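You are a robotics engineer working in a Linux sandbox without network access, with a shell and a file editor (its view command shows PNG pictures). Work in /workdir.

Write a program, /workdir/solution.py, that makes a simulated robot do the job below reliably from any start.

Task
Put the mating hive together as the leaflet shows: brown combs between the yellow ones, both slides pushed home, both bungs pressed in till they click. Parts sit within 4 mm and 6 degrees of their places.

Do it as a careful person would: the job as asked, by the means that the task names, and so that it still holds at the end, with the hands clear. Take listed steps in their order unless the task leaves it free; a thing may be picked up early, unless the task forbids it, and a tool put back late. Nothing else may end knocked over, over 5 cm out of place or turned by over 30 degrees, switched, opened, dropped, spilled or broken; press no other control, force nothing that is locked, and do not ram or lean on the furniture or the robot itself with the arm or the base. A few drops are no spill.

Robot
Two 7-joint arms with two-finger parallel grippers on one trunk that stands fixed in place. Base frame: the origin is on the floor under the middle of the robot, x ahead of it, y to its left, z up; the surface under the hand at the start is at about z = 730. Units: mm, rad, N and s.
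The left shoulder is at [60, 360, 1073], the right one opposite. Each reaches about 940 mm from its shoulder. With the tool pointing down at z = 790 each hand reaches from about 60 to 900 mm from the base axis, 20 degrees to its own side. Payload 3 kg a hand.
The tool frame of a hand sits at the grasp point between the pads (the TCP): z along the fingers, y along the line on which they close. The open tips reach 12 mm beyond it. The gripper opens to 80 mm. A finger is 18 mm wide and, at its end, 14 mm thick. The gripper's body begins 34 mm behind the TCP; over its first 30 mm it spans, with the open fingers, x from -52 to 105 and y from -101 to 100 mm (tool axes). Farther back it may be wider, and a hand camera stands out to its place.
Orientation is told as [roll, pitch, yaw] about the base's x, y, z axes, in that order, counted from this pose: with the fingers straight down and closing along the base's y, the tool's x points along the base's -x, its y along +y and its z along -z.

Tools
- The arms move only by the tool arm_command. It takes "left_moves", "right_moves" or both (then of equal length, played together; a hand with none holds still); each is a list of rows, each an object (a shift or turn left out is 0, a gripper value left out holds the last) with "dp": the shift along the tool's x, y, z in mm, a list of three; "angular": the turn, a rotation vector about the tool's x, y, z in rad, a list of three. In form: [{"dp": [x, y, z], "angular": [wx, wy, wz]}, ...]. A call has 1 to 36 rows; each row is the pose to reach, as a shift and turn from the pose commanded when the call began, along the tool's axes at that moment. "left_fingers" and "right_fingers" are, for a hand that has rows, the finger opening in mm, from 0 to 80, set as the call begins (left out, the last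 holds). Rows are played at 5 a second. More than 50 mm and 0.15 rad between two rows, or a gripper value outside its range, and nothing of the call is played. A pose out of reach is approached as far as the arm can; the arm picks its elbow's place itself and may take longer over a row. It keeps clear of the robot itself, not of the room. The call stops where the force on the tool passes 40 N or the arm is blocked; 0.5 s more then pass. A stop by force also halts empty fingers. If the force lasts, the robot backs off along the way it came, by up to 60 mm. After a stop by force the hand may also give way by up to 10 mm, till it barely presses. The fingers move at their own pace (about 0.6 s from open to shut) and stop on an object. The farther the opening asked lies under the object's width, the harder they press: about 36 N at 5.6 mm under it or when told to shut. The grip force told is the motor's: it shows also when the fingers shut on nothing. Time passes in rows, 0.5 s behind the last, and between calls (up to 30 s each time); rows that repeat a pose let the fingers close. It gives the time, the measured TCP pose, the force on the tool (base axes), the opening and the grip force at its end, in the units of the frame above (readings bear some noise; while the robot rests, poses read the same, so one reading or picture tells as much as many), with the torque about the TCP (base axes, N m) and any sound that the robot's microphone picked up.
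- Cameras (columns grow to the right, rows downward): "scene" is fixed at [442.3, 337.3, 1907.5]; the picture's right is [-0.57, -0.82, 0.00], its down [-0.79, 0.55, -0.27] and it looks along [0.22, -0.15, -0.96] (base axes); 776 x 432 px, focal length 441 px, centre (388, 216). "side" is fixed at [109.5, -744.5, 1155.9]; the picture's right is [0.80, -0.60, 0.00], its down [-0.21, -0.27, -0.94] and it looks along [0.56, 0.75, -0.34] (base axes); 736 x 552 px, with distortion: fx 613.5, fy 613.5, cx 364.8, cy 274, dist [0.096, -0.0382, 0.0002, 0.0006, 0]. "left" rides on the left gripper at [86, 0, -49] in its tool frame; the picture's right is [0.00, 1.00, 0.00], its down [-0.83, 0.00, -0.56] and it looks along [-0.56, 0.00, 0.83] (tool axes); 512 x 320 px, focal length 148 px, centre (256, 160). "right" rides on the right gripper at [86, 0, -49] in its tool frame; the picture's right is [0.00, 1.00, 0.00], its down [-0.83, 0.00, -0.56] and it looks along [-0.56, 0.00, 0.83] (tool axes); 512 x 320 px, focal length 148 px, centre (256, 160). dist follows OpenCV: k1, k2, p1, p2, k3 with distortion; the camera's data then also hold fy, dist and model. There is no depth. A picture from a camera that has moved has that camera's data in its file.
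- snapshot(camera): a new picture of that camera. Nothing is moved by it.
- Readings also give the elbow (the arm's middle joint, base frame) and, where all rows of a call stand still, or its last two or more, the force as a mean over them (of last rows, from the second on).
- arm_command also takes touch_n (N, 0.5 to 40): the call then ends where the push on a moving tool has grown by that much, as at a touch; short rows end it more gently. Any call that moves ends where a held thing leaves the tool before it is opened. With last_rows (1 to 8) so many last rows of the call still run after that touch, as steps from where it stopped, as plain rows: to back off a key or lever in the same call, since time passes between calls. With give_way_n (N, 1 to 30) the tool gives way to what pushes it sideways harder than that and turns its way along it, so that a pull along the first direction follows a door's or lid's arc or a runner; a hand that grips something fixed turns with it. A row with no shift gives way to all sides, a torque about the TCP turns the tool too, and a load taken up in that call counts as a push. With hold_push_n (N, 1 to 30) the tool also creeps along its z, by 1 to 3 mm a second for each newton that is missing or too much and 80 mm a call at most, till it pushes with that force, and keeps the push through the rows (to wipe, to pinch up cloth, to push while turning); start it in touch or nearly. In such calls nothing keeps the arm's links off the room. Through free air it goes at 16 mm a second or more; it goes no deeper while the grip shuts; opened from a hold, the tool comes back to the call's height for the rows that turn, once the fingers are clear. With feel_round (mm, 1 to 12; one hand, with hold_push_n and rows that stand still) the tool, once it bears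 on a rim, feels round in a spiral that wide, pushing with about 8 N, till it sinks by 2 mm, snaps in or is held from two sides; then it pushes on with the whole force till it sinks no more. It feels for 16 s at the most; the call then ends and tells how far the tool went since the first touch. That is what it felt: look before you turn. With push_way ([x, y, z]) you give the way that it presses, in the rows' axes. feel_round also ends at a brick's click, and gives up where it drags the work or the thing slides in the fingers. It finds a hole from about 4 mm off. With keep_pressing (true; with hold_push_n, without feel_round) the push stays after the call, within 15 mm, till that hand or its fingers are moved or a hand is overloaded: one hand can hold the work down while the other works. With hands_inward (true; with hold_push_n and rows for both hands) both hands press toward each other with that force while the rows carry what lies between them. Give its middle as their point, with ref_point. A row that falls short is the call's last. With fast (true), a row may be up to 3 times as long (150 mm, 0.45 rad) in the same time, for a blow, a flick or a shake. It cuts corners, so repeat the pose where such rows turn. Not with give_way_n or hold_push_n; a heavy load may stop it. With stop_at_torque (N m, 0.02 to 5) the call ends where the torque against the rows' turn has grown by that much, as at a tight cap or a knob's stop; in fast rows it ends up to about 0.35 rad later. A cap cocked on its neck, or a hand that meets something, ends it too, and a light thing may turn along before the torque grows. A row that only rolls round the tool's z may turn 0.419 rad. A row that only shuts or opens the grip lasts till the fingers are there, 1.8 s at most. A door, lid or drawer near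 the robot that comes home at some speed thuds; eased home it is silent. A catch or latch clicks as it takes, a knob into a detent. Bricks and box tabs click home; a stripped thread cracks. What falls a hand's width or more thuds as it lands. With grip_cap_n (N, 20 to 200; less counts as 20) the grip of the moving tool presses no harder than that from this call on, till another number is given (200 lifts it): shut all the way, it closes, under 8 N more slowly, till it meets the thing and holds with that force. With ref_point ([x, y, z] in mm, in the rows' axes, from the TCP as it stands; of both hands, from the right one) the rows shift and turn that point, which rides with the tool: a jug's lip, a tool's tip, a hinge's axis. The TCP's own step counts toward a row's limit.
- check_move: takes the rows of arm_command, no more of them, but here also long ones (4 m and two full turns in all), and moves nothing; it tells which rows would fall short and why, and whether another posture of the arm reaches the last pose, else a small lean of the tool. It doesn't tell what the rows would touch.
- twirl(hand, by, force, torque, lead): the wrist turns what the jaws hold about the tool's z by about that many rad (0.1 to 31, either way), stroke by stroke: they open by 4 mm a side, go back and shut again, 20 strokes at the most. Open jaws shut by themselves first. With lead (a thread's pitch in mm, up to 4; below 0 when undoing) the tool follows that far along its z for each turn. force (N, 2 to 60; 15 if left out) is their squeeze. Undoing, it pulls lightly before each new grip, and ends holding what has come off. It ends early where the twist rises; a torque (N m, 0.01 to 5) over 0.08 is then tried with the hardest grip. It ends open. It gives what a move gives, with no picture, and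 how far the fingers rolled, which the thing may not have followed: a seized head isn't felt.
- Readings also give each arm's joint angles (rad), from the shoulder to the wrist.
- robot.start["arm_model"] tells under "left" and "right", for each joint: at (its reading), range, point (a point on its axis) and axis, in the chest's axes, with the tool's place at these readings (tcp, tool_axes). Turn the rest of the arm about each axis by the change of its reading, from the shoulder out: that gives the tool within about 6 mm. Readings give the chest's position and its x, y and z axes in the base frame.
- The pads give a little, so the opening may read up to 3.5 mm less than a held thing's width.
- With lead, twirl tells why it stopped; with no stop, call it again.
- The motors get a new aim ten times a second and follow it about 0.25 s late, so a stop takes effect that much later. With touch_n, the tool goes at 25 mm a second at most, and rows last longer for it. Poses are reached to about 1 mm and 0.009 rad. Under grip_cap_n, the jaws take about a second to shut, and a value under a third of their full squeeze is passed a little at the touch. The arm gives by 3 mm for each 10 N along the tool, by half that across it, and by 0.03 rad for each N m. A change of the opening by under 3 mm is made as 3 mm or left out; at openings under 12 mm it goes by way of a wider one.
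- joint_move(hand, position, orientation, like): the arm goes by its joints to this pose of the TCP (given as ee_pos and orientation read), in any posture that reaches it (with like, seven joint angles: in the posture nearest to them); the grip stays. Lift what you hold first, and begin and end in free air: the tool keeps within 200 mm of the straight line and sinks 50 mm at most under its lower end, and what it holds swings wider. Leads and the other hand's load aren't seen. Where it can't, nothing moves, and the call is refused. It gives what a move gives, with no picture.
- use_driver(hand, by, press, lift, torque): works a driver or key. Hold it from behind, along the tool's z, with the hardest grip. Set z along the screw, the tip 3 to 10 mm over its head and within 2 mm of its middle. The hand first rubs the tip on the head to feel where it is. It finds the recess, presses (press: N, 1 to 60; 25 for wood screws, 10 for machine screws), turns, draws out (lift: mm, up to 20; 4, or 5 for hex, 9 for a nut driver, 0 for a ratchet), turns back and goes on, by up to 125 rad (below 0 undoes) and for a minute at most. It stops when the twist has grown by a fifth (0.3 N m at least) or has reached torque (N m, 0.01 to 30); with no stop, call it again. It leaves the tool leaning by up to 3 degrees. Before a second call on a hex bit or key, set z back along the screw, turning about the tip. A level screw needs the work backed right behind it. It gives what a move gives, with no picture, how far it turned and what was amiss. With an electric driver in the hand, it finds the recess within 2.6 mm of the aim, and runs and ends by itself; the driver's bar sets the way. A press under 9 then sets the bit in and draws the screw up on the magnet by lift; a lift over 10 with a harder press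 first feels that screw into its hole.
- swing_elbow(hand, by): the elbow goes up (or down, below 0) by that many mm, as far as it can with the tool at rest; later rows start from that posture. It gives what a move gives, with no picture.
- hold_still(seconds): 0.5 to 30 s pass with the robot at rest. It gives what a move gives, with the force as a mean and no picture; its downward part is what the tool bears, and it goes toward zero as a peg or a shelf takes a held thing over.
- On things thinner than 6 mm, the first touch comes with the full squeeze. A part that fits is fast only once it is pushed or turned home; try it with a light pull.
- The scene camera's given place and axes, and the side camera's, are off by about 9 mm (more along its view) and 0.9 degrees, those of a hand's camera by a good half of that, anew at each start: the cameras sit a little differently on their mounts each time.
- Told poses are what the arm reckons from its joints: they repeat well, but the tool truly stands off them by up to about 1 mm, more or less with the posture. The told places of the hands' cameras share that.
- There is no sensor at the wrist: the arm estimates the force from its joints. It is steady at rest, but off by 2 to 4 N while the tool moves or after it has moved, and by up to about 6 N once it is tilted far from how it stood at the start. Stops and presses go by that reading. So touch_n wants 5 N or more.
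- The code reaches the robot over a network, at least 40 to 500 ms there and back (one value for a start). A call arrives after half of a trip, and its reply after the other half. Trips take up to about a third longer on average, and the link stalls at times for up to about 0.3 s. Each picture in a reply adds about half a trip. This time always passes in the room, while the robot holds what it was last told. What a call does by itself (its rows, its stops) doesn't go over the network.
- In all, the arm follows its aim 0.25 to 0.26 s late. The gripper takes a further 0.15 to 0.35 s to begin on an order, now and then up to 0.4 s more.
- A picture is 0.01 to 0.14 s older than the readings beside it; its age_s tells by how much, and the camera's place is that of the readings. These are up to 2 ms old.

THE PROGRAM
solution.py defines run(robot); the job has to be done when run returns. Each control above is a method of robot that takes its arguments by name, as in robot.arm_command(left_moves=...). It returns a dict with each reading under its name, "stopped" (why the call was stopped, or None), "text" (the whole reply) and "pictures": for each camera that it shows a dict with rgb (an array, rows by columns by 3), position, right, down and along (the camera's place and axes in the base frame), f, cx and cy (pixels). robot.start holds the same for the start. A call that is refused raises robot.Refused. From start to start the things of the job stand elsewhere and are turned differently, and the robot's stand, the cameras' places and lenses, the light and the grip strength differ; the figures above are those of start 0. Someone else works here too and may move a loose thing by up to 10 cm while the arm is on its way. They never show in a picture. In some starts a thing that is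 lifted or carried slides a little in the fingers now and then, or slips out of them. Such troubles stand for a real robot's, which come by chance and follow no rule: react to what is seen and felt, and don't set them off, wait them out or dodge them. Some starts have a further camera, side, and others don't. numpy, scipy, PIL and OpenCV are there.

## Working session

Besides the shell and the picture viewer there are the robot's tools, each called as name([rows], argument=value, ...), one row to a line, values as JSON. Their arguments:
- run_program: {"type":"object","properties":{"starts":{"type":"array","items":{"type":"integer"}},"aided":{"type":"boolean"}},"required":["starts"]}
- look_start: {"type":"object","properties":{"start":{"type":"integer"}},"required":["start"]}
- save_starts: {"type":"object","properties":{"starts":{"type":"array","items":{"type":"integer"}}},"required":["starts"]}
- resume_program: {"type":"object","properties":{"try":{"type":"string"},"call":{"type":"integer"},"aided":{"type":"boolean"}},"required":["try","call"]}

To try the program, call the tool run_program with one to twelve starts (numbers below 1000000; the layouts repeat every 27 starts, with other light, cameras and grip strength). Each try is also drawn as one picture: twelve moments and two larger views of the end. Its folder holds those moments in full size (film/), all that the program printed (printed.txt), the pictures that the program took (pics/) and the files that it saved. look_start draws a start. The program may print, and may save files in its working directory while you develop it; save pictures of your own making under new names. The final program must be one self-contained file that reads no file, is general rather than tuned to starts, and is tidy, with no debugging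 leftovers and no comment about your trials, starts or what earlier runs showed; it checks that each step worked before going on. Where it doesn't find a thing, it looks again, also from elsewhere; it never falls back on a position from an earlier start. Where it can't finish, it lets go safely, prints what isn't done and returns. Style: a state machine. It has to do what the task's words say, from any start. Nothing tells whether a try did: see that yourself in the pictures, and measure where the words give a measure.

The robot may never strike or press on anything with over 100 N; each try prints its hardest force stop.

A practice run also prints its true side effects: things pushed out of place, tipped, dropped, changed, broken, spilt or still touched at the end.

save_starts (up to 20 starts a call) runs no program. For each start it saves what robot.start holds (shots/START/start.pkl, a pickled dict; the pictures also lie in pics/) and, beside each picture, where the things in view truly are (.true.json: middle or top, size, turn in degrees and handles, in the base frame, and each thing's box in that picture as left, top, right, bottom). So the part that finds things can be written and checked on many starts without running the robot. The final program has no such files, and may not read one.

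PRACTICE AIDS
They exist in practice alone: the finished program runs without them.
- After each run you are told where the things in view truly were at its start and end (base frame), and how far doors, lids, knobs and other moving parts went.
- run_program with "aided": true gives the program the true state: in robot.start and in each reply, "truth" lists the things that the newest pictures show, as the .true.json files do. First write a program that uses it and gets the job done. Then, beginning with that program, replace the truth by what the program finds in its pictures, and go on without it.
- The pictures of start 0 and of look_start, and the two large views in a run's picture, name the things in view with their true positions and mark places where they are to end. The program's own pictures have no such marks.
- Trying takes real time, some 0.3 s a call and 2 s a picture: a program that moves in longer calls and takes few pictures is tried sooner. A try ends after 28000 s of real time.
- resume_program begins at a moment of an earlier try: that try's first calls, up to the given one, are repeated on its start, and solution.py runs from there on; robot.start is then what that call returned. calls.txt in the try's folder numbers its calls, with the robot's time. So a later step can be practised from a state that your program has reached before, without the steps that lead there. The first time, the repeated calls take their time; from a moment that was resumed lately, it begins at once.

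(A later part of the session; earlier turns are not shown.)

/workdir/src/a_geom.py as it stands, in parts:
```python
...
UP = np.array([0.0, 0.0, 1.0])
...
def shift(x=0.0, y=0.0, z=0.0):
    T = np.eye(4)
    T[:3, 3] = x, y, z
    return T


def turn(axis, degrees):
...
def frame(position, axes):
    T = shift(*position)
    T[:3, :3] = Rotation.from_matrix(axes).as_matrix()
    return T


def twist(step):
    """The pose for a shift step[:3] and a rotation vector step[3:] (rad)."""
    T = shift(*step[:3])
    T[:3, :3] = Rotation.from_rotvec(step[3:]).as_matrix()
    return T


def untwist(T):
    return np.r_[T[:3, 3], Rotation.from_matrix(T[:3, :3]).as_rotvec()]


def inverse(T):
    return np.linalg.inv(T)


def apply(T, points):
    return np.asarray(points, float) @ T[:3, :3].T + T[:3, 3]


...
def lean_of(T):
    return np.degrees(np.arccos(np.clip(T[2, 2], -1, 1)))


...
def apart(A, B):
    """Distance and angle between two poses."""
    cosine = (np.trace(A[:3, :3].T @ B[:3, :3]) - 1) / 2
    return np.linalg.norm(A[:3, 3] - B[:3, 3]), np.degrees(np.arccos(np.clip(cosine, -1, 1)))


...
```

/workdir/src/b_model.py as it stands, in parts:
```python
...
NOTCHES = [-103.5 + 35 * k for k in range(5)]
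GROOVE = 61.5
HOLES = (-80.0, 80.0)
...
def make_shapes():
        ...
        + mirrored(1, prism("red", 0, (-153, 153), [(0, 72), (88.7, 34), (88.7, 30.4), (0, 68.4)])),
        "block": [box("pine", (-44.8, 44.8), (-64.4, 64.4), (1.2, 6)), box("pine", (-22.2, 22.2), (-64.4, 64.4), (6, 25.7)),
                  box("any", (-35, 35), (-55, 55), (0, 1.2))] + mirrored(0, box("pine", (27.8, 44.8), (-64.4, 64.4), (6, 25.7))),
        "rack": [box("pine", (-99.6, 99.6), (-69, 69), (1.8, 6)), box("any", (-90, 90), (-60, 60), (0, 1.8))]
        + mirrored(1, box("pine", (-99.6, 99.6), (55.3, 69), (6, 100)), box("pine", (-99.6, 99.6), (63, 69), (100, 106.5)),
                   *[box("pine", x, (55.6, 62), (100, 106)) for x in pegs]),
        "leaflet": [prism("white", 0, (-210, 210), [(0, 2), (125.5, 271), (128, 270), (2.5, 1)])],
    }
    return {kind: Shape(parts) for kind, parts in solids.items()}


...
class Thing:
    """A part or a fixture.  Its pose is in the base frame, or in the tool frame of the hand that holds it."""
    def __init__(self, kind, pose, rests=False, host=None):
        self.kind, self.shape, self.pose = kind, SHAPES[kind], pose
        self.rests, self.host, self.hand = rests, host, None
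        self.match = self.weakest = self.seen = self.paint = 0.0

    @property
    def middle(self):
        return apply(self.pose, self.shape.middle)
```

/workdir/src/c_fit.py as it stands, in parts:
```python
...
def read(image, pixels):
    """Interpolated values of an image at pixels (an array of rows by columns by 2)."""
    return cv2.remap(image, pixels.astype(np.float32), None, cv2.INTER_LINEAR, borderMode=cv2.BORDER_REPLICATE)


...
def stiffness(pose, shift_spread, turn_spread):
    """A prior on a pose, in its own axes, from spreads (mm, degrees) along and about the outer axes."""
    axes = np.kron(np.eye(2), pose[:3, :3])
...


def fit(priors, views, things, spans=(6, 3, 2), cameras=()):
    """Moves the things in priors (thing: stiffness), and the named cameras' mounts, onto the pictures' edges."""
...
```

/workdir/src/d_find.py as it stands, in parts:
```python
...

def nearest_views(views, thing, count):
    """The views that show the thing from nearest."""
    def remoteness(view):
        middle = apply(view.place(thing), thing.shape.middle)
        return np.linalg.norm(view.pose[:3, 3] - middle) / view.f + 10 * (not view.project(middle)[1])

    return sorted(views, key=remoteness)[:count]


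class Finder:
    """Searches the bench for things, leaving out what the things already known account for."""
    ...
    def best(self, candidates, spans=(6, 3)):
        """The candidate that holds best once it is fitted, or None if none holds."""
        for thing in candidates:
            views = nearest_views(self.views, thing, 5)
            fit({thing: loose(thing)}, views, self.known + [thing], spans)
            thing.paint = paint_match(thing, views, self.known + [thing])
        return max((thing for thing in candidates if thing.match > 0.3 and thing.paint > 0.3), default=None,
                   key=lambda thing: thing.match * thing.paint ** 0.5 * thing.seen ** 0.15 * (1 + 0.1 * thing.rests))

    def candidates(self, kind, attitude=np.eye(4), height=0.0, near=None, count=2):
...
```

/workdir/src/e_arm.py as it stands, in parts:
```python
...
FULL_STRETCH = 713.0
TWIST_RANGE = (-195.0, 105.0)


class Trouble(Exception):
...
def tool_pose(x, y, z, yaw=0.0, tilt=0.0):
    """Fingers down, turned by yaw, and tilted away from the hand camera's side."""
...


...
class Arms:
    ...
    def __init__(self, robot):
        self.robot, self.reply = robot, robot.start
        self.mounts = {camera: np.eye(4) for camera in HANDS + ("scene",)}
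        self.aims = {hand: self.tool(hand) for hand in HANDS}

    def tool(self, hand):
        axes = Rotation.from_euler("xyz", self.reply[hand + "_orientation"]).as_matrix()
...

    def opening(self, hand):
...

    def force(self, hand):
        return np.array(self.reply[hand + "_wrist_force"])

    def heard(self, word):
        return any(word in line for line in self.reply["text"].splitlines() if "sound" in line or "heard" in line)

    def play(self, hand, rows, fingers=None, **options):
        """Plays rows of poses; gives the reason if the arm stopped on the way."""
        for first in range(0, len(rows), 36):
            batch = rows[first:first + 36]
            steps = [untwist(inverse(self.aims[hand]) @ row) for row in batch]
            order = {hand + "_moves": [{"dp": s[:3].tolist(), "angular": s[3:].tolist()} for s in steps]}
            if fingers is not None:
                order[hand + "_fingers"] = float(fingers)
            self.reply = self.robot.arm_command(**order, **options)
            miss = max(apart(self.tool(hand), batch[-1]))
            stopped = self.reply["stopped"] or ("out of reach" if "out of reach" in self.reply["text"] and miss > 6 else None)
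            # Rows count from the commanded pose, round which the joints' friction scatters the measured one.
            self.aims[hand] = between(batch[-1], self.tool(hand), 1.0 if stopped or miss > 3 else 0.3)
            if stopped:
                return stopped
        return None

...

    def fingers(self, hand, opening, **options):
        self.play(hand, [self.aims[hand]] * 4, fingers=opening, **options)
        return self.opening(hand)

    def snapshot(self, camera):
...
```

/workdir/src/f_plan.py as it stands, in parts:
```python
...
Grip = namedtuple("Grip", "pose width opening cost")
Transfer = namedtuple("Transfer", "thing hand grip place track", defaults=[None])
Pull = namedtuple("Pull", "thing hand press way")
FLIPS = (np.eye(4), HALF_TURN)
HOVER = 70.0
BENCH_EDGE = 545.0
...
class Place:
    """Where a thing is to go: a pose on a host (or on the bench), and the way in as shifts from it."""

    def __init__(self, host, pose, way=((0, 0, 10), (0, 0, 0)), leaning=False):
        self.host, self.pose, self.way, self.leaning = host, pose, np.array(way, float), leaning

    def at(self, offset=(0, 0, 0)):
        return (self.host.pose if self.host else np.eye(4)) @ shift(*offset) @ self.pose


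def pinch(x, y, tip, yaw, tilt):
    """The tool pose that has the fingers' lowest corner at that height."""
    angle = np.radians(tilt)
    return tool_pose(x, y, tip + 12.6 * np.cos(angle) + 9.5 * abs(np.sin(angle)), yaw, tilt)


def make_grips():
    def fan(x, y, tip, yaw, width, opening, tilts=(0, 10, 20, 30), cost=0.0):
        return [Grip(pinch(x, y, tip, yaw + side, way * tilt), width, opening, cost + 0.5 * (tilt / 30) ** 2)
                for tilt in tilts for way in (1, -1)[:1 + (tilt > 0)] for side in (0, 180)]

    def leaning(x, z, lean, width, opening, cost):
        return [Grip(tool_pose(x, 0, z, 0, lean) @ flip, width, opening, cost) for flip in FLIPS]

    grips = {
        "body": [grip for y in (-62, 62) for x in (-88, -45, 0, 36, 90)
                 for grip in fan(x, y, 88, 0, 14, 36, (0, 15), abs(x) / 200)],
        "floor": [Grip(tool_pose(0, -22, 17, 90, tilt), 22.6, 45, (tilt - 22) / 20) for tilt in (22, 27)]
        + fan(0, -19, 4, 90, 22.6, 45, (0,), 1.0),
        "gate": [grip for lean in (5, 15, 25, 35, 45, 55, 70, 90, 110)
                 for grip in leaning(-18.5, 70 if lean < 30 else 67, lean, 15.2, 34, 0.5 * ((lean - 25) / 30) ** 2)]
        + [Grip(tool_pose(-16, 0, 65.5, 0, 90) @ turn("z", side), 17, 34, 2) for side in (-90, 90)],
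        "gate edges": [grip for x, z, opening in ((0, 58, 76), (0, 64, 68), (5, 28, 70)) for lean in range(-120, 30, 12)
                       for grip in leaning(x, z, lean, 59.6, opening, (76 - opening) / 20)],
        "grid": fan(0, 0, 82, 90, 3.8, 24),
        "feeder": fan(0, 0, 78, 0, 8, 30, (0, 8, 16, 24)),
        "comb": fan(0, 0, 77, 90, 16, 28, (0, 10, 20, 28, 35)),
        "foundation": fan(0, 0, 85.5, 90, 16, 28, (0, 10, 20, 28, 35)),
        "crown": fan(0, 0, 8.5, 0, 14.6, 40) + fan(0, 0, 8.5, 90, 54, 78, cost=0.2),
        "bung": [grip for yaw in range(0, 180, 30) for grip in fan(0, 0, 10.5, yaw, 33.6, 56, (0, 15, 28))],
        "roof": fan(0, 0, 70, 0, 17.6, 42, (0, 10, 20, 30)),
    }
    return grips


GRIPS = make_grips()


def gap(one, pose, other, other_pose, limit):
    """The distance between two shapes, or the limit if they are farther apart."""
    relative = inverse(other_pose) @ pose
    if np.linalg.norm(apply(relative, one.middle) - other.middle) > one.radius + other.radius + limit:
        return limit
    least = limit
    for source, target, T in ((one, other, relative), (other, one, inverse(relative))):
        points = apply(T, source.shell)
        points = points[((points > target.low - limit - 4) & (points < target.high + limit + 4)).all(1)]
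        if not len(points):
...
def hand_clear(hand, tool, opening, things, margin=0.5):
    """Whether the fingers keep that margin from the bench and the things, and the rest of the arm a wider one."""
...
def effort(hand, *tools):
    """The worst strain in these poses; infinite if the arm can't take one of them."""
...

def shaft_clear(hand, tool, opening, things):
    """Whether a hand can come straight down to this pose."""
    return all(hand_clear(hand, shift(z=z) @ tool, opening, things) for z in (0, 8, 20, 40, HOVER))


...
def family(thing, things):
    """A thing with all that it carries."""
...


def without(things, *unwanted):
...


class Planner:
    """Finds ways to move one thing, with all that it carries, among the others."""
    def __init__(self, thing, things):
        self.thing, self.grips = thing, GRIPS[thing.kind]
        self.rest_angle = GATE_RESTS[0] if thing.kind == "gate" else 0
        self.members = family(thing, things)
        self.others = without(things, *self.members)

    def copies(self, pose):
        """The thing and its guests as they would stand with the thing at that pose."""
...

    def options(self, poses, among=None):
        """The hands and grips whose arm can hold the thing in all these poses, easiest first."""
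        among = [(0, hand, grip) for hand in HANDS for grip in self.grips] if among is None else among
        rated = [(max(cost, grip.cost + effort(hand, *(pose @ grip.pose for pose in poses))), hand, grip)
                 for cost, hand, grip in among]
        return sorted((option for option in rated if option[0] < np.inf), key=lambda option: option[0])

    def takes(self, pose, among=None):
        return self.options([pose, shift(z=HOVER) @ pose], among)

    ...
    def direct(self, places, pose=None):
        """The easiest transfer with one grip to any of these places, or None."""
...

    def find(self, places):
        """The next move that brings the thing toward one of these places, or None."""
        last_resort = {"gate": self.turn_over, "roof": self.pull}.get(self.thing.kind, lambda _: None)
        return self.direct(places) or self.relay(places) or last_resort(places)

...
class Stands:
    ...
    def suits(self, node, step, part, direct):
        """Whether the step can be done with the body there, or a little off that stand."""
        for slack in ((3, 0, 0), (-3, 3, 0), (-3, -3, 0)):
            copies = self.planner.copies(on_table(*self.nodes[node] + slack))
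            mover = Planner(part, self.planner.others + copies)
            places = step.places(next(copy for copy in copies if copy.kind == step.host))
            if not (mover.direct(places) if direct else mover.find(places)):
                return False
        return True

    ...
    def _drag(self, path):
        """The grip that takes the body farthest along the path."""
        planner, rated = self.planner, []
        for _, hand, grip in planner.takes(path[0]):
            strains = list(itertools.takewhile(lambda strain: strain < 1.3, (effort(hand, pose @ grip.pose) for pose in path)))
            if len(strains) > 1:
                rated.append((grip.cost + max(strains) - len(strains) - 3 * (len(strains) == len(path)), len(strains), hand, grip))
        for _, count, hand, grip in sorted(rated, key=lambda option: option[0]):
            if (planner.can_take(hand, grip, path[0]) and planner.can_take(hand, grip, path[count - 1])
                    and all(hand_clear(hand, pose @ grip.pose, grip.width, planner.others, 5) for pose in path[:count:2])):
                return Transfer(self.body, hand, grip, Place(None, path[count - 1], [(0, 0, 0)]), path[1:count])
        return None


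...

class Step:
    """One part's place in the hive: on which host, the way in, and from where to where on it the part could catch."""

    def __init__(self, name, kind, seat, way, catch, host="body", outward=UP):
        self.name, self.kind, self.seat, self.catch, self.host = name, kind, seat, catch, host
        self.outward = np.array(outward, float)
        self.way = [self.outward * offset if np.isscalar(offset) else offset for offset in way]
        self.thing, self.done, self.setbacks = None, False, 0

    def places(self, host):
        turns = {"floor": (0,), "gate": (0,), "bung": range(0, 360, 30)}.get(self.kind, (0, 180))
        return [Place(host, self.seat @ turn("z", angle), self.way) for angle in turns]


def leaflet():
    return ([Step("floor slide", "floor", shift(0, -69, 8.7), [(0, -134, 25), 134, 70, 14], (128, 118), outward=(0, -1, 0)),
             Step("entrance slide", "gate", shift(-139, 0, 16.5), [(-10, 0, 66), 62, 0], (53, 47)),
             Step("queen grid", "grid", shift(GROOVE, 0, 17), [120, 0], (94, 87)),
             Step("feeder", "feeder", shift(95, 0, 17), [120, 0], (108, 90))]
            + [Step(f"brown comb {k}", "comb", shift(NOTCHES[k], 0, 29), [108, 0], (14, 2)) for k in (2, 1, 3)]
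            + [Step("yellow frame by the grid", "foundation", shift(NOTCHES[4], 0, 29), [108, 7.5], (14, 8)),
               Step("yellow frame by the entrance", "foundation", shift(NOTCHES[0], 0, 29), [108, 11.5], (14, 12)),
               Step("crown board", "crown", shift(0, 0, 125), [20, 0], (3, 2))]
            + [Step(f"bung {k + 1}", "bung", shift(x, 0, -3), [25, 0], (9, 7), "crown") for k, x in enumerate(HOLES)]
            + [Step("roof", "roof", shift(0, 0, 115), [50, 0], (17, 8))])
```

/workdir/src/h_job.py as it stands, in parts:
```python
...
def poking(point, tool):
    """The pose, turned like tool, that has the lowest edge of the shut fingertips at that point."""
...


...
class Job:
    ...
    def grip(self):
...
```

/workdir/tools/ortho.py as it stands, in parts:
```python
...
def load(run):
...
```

```bash
cd /workdir && cp -r src /tmp/src_019 && python - <<'EOF'
p='src/f_plan.py';s=open(p).read()
def rep(a,b,n=1):
    global s
    assert s.count(a)>=1,a
    s=s.replace(a,b)
rep('''Pull = namedtuple("Pull", "thing hand press way")
''','''Pull = namedtuple("Pull", "thing hand press way")
Push = namedtuple("Push", "thing hand poke")
''')
rep('''    """Where a thing is to go: a pose on a host (or on the bench), and the way in as shifts from it."""

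    def __init__(self, host, pose, way=((0, 0, 10), (0, 0, 0)), leaning=False):
        self.host, self.pose, self.way, self.leaning = host, pose, np.array(way, float), leaning

    def at(self, offset=(0, 0, 0)):
        return (self.host.pose if self.host else np.eye(4)) @ shift(*offset) @ self.pose
''','''    """Where a thing is to go: a pose on a host (or on the bench), and the way in as shifts from it.

    A plain number stands for a shift outward.  The catches are the stretches on which the thing could snag."""

    def __init__(self, host, pose, way=(10, 0), catches=(), outward=UP, leaning=False):
        self.host, self.pose, self.catches, self.leaning = host, pose, catches, leaning
        self.outward = np.array(outward, float)
        self.way = [self.outward * offset if np.isscalar(offset) else np.array(offset, float) for offset in way]

    def at(self, offset=(0, 0, 0)):
        return (self.host.pose if self.host else np.eye(4)) @ shift(*offset) @ self.pose

    def miss(self, pose):
        """How far out of this place a thing at that pose is, and how far to the side of the way in."""
        offset = (self.host.pose[:3, :3].T if self.host else np.eye(3)) @ (pose - self.at())[:3, 3]
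        return offset @ self.outward, offset - offset @ self.outward * self.outward


def present_place(thing):
    """The place in which a thing stands, for putting it back."""
    if not thing.host:
        return Place(None, thing.pose)
    way, catch = {"rack": (108, (9, 2)), "block": (30, (20, 14))}[thing.host.kind]
    return Place(thing.host, inverse(thing.host.pose) @ thing.pose, (way, 0), [catch])
''')
rep('''def make_grips():''','''def poking(point, way, tool):
    """The pose, turned like tool, at which shut fingertips that come that way touch the point."""
    edge = apply(tool, [9.5 * np.clip(10 * tool[:3, 0] @ way, -1, 1), 0, 12])
    return shift(*(point - edge)) @ tool


def make_grips():''')
rep('''Grip(tool_pose(0, -22, 17, 90, tilt), 22.6, 45, (tilt - 22) / 20) for tilt in (22, 27)]
        + fan(0, -19, 4, 90''','''Grip(tool_pose(0, -24.5, 17, 90, tilt), 22.6, 45, (tilt - 22) / 20) for tilt in (22, 27)]
        + fan(0, -20.5, 4, 90''')
rep('''    grips = {
        "body"''','''    return {
        "body"''')
rep('''    }
    return grips


GRIPS = make_grips()
''','''    }


GRIPS = make_grips()
# Where shut fingertips can push a part home, in the axes of its host and from its origin, and at what cost.
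POKES = {"floor": [(poking(np.array([x, y, z]), np.array([0, 1, 0]), tool_pose(0, 0, 0, 90 + yaw, tilt) @ flip),
                    abs(x) / 50 + abs(yaw) / 40 + abs(tilt - 28) / 30)
                   for x, y, z in ((0, -30.7, 11), (-50, -7.3, 9), (50, -7.3, 9))
                   for yaw in (0, -20, 20) for tilt in (16, 28, 36) for flip in FLIPS],
         "bung": [(poking(22.4 * UP, -UP, tool_pose(0, 0, 0, yaw, tilt)), abs(tilt) / 40)
                  for yaw in range(0, 360, 30) for tilt in (0, -15, 15, -28, 28)]}
''')
rep('''def shaft_clear(hand, tool, opening, things):
    """Whether a hand can come straight down to this pose."""
    return all(hand_clear(hand, shift(z=z) @ tool, opening, things) for z in (0, 8, 20, 40, HOVER))
''','''def above(tool, height):
    """The pose from which a hand comes down to this one; a tilted hand goes the last bit along its fingers."""
    return shift(z=height) @ tool @ shift(z=-7 * (tool[2, 2] > -0.97))


def shaft_clear(hand, tool, opening, things):
    """Whether a hand can come down to this pose."""
    shaft = [tool] + [above(tool, z) for z in (2, 10, 20, 40, HOVER, 110)]
    return all(hand_clear(hand, pose, opening, things) for pose in shaft)
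''')
rep('''        self.thing, self.grips = thing, GRIPS[thing.kind]
''','''        self.thing, self.grips = thing, GRIPS[thing.kind]
        self.shunned = [(hand, id(grip)) for hand, grip in thing.failed_grips]
''')
rep('''        among = [(0, hand, grip) for hand in HANDS for grip in self.grips] if among is None else among
''','''        if among is None:
            among = [(1.5 * self.shunned.count((hand, id(grip))), hand, grip) for hand in HANDS for grip in self.grips]
''')
rep('''        return self.options([pose, shift(z=HOVER) @ pose], among)''','''        return self.options([pose, shift(z=HOVER) @ pose], among)''')
rep('''    def find(self, places):''','''    def push(self, place):
        """The easiest way to push the thing home in that place, or None."""
        seat = place.host.pose @ shift(*place.pose[:3, 3])
        start = shift(*(max(place.miss(self.thing.pose)[0], 0) + 9) * place.host.pose[:3, :3] @ place.outward) @ seat
        rated = [(cost + effort(hand, seat @ poke, above(start @ poke, 45)), hand, poke)
                 for hand in HANDS for poke, cost in POKES[self.thing.kind]]
        for cost, hand, poke in sorted(rated, key=lambda option: option[0]):
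            if (cost < np.inf and shaft_clear(hand, start @ poke, 0, self.others + [self.thing])
                    and hand_clear(hand, seat @ poke, 0, self.others)):
                return Push(self.thing, hand, inverse(place.host.pose) @ seat @ poke)
        return None

    def find(self, places):''')
rep('''            mover = Planner(part, self.planner.others + copies)
            places = step.places(next(copy for copy in copies if copy.kind == step.host))
            if not (mover.direct(places) if direct else mover.find(places)):
                return False
''','''            things = self.planner.others + copies
            if any(copy.kind == "floor" and not Planner(copy, things).push(leaflet()[0].places(copies[0])[0]) for copy in copies):
                return False
            mover, places = Planner(part, things), step.places(next(copy for copy in copies if copy.kind == step.host))
            if part not in self.planner.members and not (mover.direct(places) if direct else mover.find(places)):
                return False
''')
rep('''Place(None, path[count - 1], [(0, 0, 0)]), path[1:count])''','''Place(None, path[count - 1]), path[1:count])''')
i=s.index('class Step:')
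s=s[:i]+'''class Step:
    """One part's place in the hive, and how far the work on it has come."""

    def __init__(self, name, kind, seat, way, *catches, host="body", outward=UP):
        self.name, self.kind, self.seat, self.way, self.catches = name, kind, seat, way, catches
        self.host, self.outward = host, outward
        self.thing, self.done, self.clicked, self.pushes, self.setbacks = None, False, False, 0, 0

    def places(self, host):
        turns = {"floor": (0,), "gate": (0,), "bung": range(0, 360, 30)}.get(self.kind, (0, 180))
        return [Place(host, self.seat @ turn("z", angle), self.way, self.catches, self.outward) for angle in turns]

    def place(self):
        """The place that the step's part is nearest to."""
        return min(self.places(self.thing.host), key=lambda place: apart(place.at(), self.thing.pose)[1])

    def misses(self):
        """How far the part is out of its place, to the side of it, and turned from it."""
        if not (self.thing and self.thing.host and self.thing.host.kind == self.host):
            return np.inf, np.inf, np.inf
        place, pose = self.place(), self.thing.pose
        out, aside = place.miss(pose)
        return out, np.linalg.norm(aside), lean_of(pose) if self.kind == "bung" else apart(place.at(), pose)[1]

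    def entered(self):
        """Whether the part only wants a push."""
        out, aside, angle = self.misses()
        return self.kind in POKES and out < self.catches[-1][1] + 2 and aside < 5 and angle < 12

    def seated(self):
        out, aside, angle = self.misses()
        depth = {"floor": 2.0, "bung": 3.0 if self.clicked else 1.0}.get(self.kind, 3.0)
        return -4 < out < depth and aside < (2.2 if self.kind == "crown" else 3.3) and angle < 5.5


def leaflet():
    return ([Step("floor slide", "floor", shift(0, -69, 8.7), [(0, -134, 25), 134, 70, 14], (128, 119), outward=(0, -1, 0)),
             Step("entrance slide", "gate", shift(-139, 0, 16.5), [(-10, 0, 66), 62, 0], (53, 47)),
             Step("queen grid", "grid", shift(GROOVE, 0, 17), [120, 0], (94, 87)),
             Step("feeder", "feeder", shift(95.5, 0, 17), [120, 0], (108, 90))]
            + [Step(f"brown comb {k}", "comb", shift(NOTCHES[k], 0, 29), [108, 0], (14, 2)) for k in (2, 1, 3)]
            + [Step("yellow frame by the grid", "foundation", shift(NOTCHES[4], 0, 29), [108, 7.5], (14, 8)),
               Step("yellow frame by the entrance", "foundation", shift(NOTCHES[0], 0, 29), [108, 11.5], (14, 12)),
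               Step("crown board", "crown", shift(0, 0, 125), [20, 0], (3, 2))]
            + [Step(f"bung {k + 1}", "bung", shift(x, 0, 0), [22, 0], (7, 5), host="crown") for k, x in enumerate(HOLES)]
            + [Step("roof", "roof", shift(0, 0, 111.5), [52, 0], (22, 17), (14, 9))])
'''
open(p,'w').write(s)

p='src/b_model.py';s=open(p).read()
rep('''        self.match = self.weakest = self.seen = self.paint = 0.0
''','''        self.match = self.weakest = self.seen = self.paint = 0.0
        self.false_alarms, self.failed_grips = 0, []
''')
open(p,'w').write(s)

p='src/e_arm.py';s=open(p).read()
rep('''        self.aims = {hand: self.tool(hand) for hand in HANDS}
''','''        self.aims = {hand: self.tool(hand) for hand in HANDS}
        self.clicks = 0
''')
rep('''    def force(self, hand):
        return np.array(self.reply[hand + "_wrist_force"])

    def heard(self, word):
        return any(word in line for line in self.reply["text"].splitlines() if "sound" in line or "heard" in line)

''','''    def wound_up(self, hand):
        """Whether the shoulder's joints have crept far round against each other."""
        return max(abs(self.reply[hand + "_joint angles"][k]) for k in (0, 2)) > 1.3

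    def unwind(self, hand):
        try:
            self.reply = self.robot.joint_move(hand=hand, position=list(self.reply[hand + "_ee_pos"]), like=EASY_JOINTS,
                                               orientation=list(self.reply[hand + "_orientation"]))
        except self.robot.Refused:
            return
        self.aims[hand] = self.tool(hand)

''')
rep('''TWIST_RANGE = (-195.0, 105.0)
''','''TWIST_RANGE = (-195.0, 105.0)
EASY_JOINTS = [0.0, -0.2, 0.0, 2.2, 0.0, 1.1, 0.0]
''')
rep('''            self.reply = self.robot.arm_command(**order, **options)
''','''            self.reply = self.robot.arm_command(**order, **options)
            self.clicks += any(line.startswith("heard") and ("snap" in line or "click" in line)
                               for line in self.reply["text"].splitlines())
''')
rep('''    def fingers(self, hand, opening, **options):
        self.play(hand, [self.aims[hand]] * 4, fingers=opening, **options)
        return self.opening(hand)
''','''    def fingers(self, hand, opening):
        """Sets the fingers, once more if a stop halted them; gives the opening reached."""
        for _ in range(3):
            if not self.play(hand, [self.aims[hand]] * 4, fingers=opening):
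                break
        return self.opening(hand)
''')
open(p,'w').write(s)
EOF
cat > src/g_bench.py <<'EOF'


# ----------------------------------------------------------------- the bench

# How a part may have slid or swung between the pads, in the tool's frame.
SLIPS = ([shift(x, 0, z) for x, z in ((-4, 0), (4, 0), (-9, 0), (9, 0), (0, 5), (0, 10))]
         + [shift(z=z) @ turn("y", angle) for angle in (-16, -7, 7, 16) for z in (0, 5)])


class Lost(Exception):
    """A thing isn't where it was thought to be."""

    def __init__(self, thing):
        super().__init__(f"the {thing.kind} isn't where it was")
        self.thing = thing


def in_fingers(thing):
    """The prior for a held thing: it can slide and turn only in the plane of the pads."""
    return stiffness(thing.pose, (3, 0.8, 3), (1, 3, 0.8))


def untouched(thing):
    """The prior for a thing that has hardly moved, so that a poor view can't undo a good one."""
    return stiffness(thing.pose, (0.4, 0.4, 0.05 if thing.rests else 0.4), 0.03 if thing.rests else 0.2) if False else \
        stiffness(thing.pose, (0.4, 0.4, 0.05), (0.03, 0.03, 0.2))


def gripped(pose, grip):
    """The pose in the tool's frame that a thing at that pose takes when the jaws shut on it."""
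    slack = untwist(pose @ grip.pose) * [1, 0, 1, 0, 1, 0]
    return twist(slack) @ inverse(grip.pose)


class Bench:
    """What is known of the things on the bench."""

    def __init__(self):
        self.things = []

    def all(self, kind):
        return [thing for thing in self.things if thing.kind == kind]

    @property
    def standing(self):
        return [thing for thing in self.things if not thing.hand]

    @property
    def held(self):
        return next((thing for thing in self.things if thing.hand), None)

    def relocate(self, thing, pose):
        """Puts a thing at that pose; what it carries goes along."""
        moved = pose @ inverse(thing.pose)
        for member in family(thing, self.things):
            member.pose = moved @ member.pose

    def _fit(self, thing, views, spans, starts, prior):
        """Takes the best of the fits from these starting poses."""
        results = []
        for start in starts:
            self.relocate(thing, start)
            fit({thing: prior(thing)}, views, self.things, spans)
            results.append((thing.match + thing.weakest, thing.match, thing.weakest, thing.pose))
            thing.pose = start
        _, thing.match, thing.weakest, pose = max(results, key=lambda result: result[0])
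        self.relocate(thing, pose)

    def measure(self, thing, views, spans=(6, 3, 2), guesses=()):
        """Corrects the pose of a standing thing from these views; raises Lost if they don't show it."""
        before = thing.pose
        self._fit(thing, views, spans, [before, *guesses], loose)
        if thing.weakest < (0.27 if thing.host else 0.39) - 0.07 * thing.false_alarms or thing.match < 0.25 < thing.seen / 40:
            self.relocate(thing, before)
            raise Lost(thing)
        if thing.rests and apart(before, thing.pose)[0] < 3:
            self._fit(thing, views, (2,), [before], untouched)

    def measure_held(self, thing, views):
        """Corrects the pose of a thing between the fingers."""
        before = thing.pose
        self._fit(thing, views, (5, 3, 2), [before], in_fingers)
        if thing.match < 0.6 or thing.weakest < 0.42:
            first, score = thing.pose, thing.match + thing.weakest
            self._fit(thing, views, (4, 2), [slip @ before for slip in SLIPS], in_fingers)
            if thing.match + thing.weakest < score + 0.1:
                thing.pose = first

    def locate(self, thing, views, spans=(6, 3, 2), guesses=()):
        """Measures a thing after what it stands on; the guesses are places on that."""
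        if thing.host:
            self.locate(thing.host, views, spans)
        self.measure(thing, views, (3, 2) if thing.host else spans, [place.at() for place in guesses])

    def find_again(self, thing, views, radius, likely=()):
        """Searches these views for a lost thing: in the likely places, and within that radius of where it was."""
        finder = Finder(views, without(self.standing, *family(thing, self.things)))
        likely = [Thing(thing.kind, thing.pose, thing.rests, thing.host)] + [
            Thing(thing.kind, place.at(), not place.host and lean_of(place.pose) < 1, place.host) for place in likely]
        found = finder.best(likely, (5, 3, 2))
        if not (found and found.weakest > 0.5):
            found = max(found, finder.find(thing.kind, np.r_[thing.middle[:2], radius]), key=credit)
        if not found or found.weakest < 0.4:
            return False
        flips = FLIPS if thing.kind in ("rack", "block", "crown") else FLIPS[:1]
        pose = min((found.pose @ flip for flip in flips), key=lambda pose: apart(pose, thing.pose)[1])
        thing.false_alarms = thing.false_alarms + 1 if np.linalg.norm(found.middle - thing.middle) < 4 else 0
        self.relocate(thing, pose)
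        thing.rests, thing.host, thing.match, thing.weakest = found.rests, found.host, found.match, found.weakest
        return True
EOF
python - <<'EOF'
p='/workdir/src/g_bench.py';s=open(p).read()
s=s.replace('''    return stiffness(thing.pose, (0.4, 0.4, 0.05 if thing.rests else 0.4), 0.03 if thing.rests else 0.2) if False else \\
        stiffness(thing.pose, (0.4, 0.4, 0.05), (0.03, 0.03, 0.2))''','''    return stiffness(thing.pose, (0.4, 0.4, 0.05), (0.03, 0.03, 0.2))''')
open(p,'w').write(s)
p='/workdir/src/d_find.py';s=open(p).read()
a='''        return max((thing for thing in candidates if thing.match > 0.3 and thing.paint > 0.3), default=None,
                   key=lambda thing: thing.match * thing.paint ** 0.5 * thing.seen ** 0.15 * (1 + 0.1 * thing.rests))
'''
assert a in s
s=s.replace(a,'''        return max((thing for thing in candidates if thing.match > 0.3 and thing.paint + thing.weakest > 0.65),
                   default=None, key=credit)
''')
s=s.replace('''def nearest_views(''','''def credit(thing):
    """How well the pictures bear a fitted thing out."""
    return (thing.match + thing.weakest) * thing.paint ** 0.5 * thing.seen ** 0.15 * (1 + 0.1 * thing.rests) if thing else 0


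def nearest_views(''')
open(p,'w').write(s)
EOF
grep -n "joint" runs/019_start4/calls.txt | head -3; python - <<'EOF'
import pickle
st=pickle.load(open('/workdir/shots/5/start.pkl','rb'));print([k for k in st]);print(st['left_joint angles'],st['right_joint angles']);print([(j['range']) for j in st['arm_model']['left']['joints']] if 'joints' in st['arm_model']['left'] else st['arm_model']['left'])
EOF
```

```text
['stopped', 'text', 'clock', 'left_ee_pos', 'left_orientation', 'left_wrist_force', 'left_torque', 'left_opening', 'left_gripper_force', 'left_joint angles', 'left_elbow', 'right_ee_pos', 'right_orientation', 'right_wrist_force', 'right_torque', 'right_opening', 'right_gripper_force', 'right_joint angles', 'right_elbow', 'chest position', 'chest axes', 'pictures', 'arm_model']
[0.286, 0.03, 0.108, 2.189, -0.005, 0.923, 0.398] [0.077, 0.01, 0.019, 2.084, -0.002, 1.051, 0.094]
{'at': [0.28641, 0.0295, 0.10821, 2.18882, -0.00436, 0.9231, 0.39706], 'range': [[-2.86234, 2.86234], [-1.72788, 1.72788], [-2.86234, 2.86234], [0.10472, 3.03687], [-2.86234, 2.86234], [-0.57596, 3.12414], [-3.64774, 2.07694]], 'point': [[60.0, 360.0, 0.0], [60.0, 360.0, 0.0], [68.9, 357.4, 315.9], [145.1, 325.7, 313.4], [473.6, 188.3, 147.7], [473.6, 188.3, 147.7], [554.8, 154.3, 40.7]], 'axis': [[0.0, 0.0, -1.0], [0.2825, 0.9593, 0.0], [-0.0283, 0.0083, -0.9996], [0.3844, 0.9232, -0.0032], [-0.7357, 0.3084, 0.6031], [0.3868, 0.9221, 0.0003], [-0.0004, -0.0001, 1.0]], 'slides': [False, False, False, False, False, False, False], 'tcp': [554.8, 154.3, -59.3], 'tool_axes': [[-1.0, 0.0001, -0.0004], [0.0001, 1.0, 0.0001], [0.0004, 0.0001, -1.0]]}
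```

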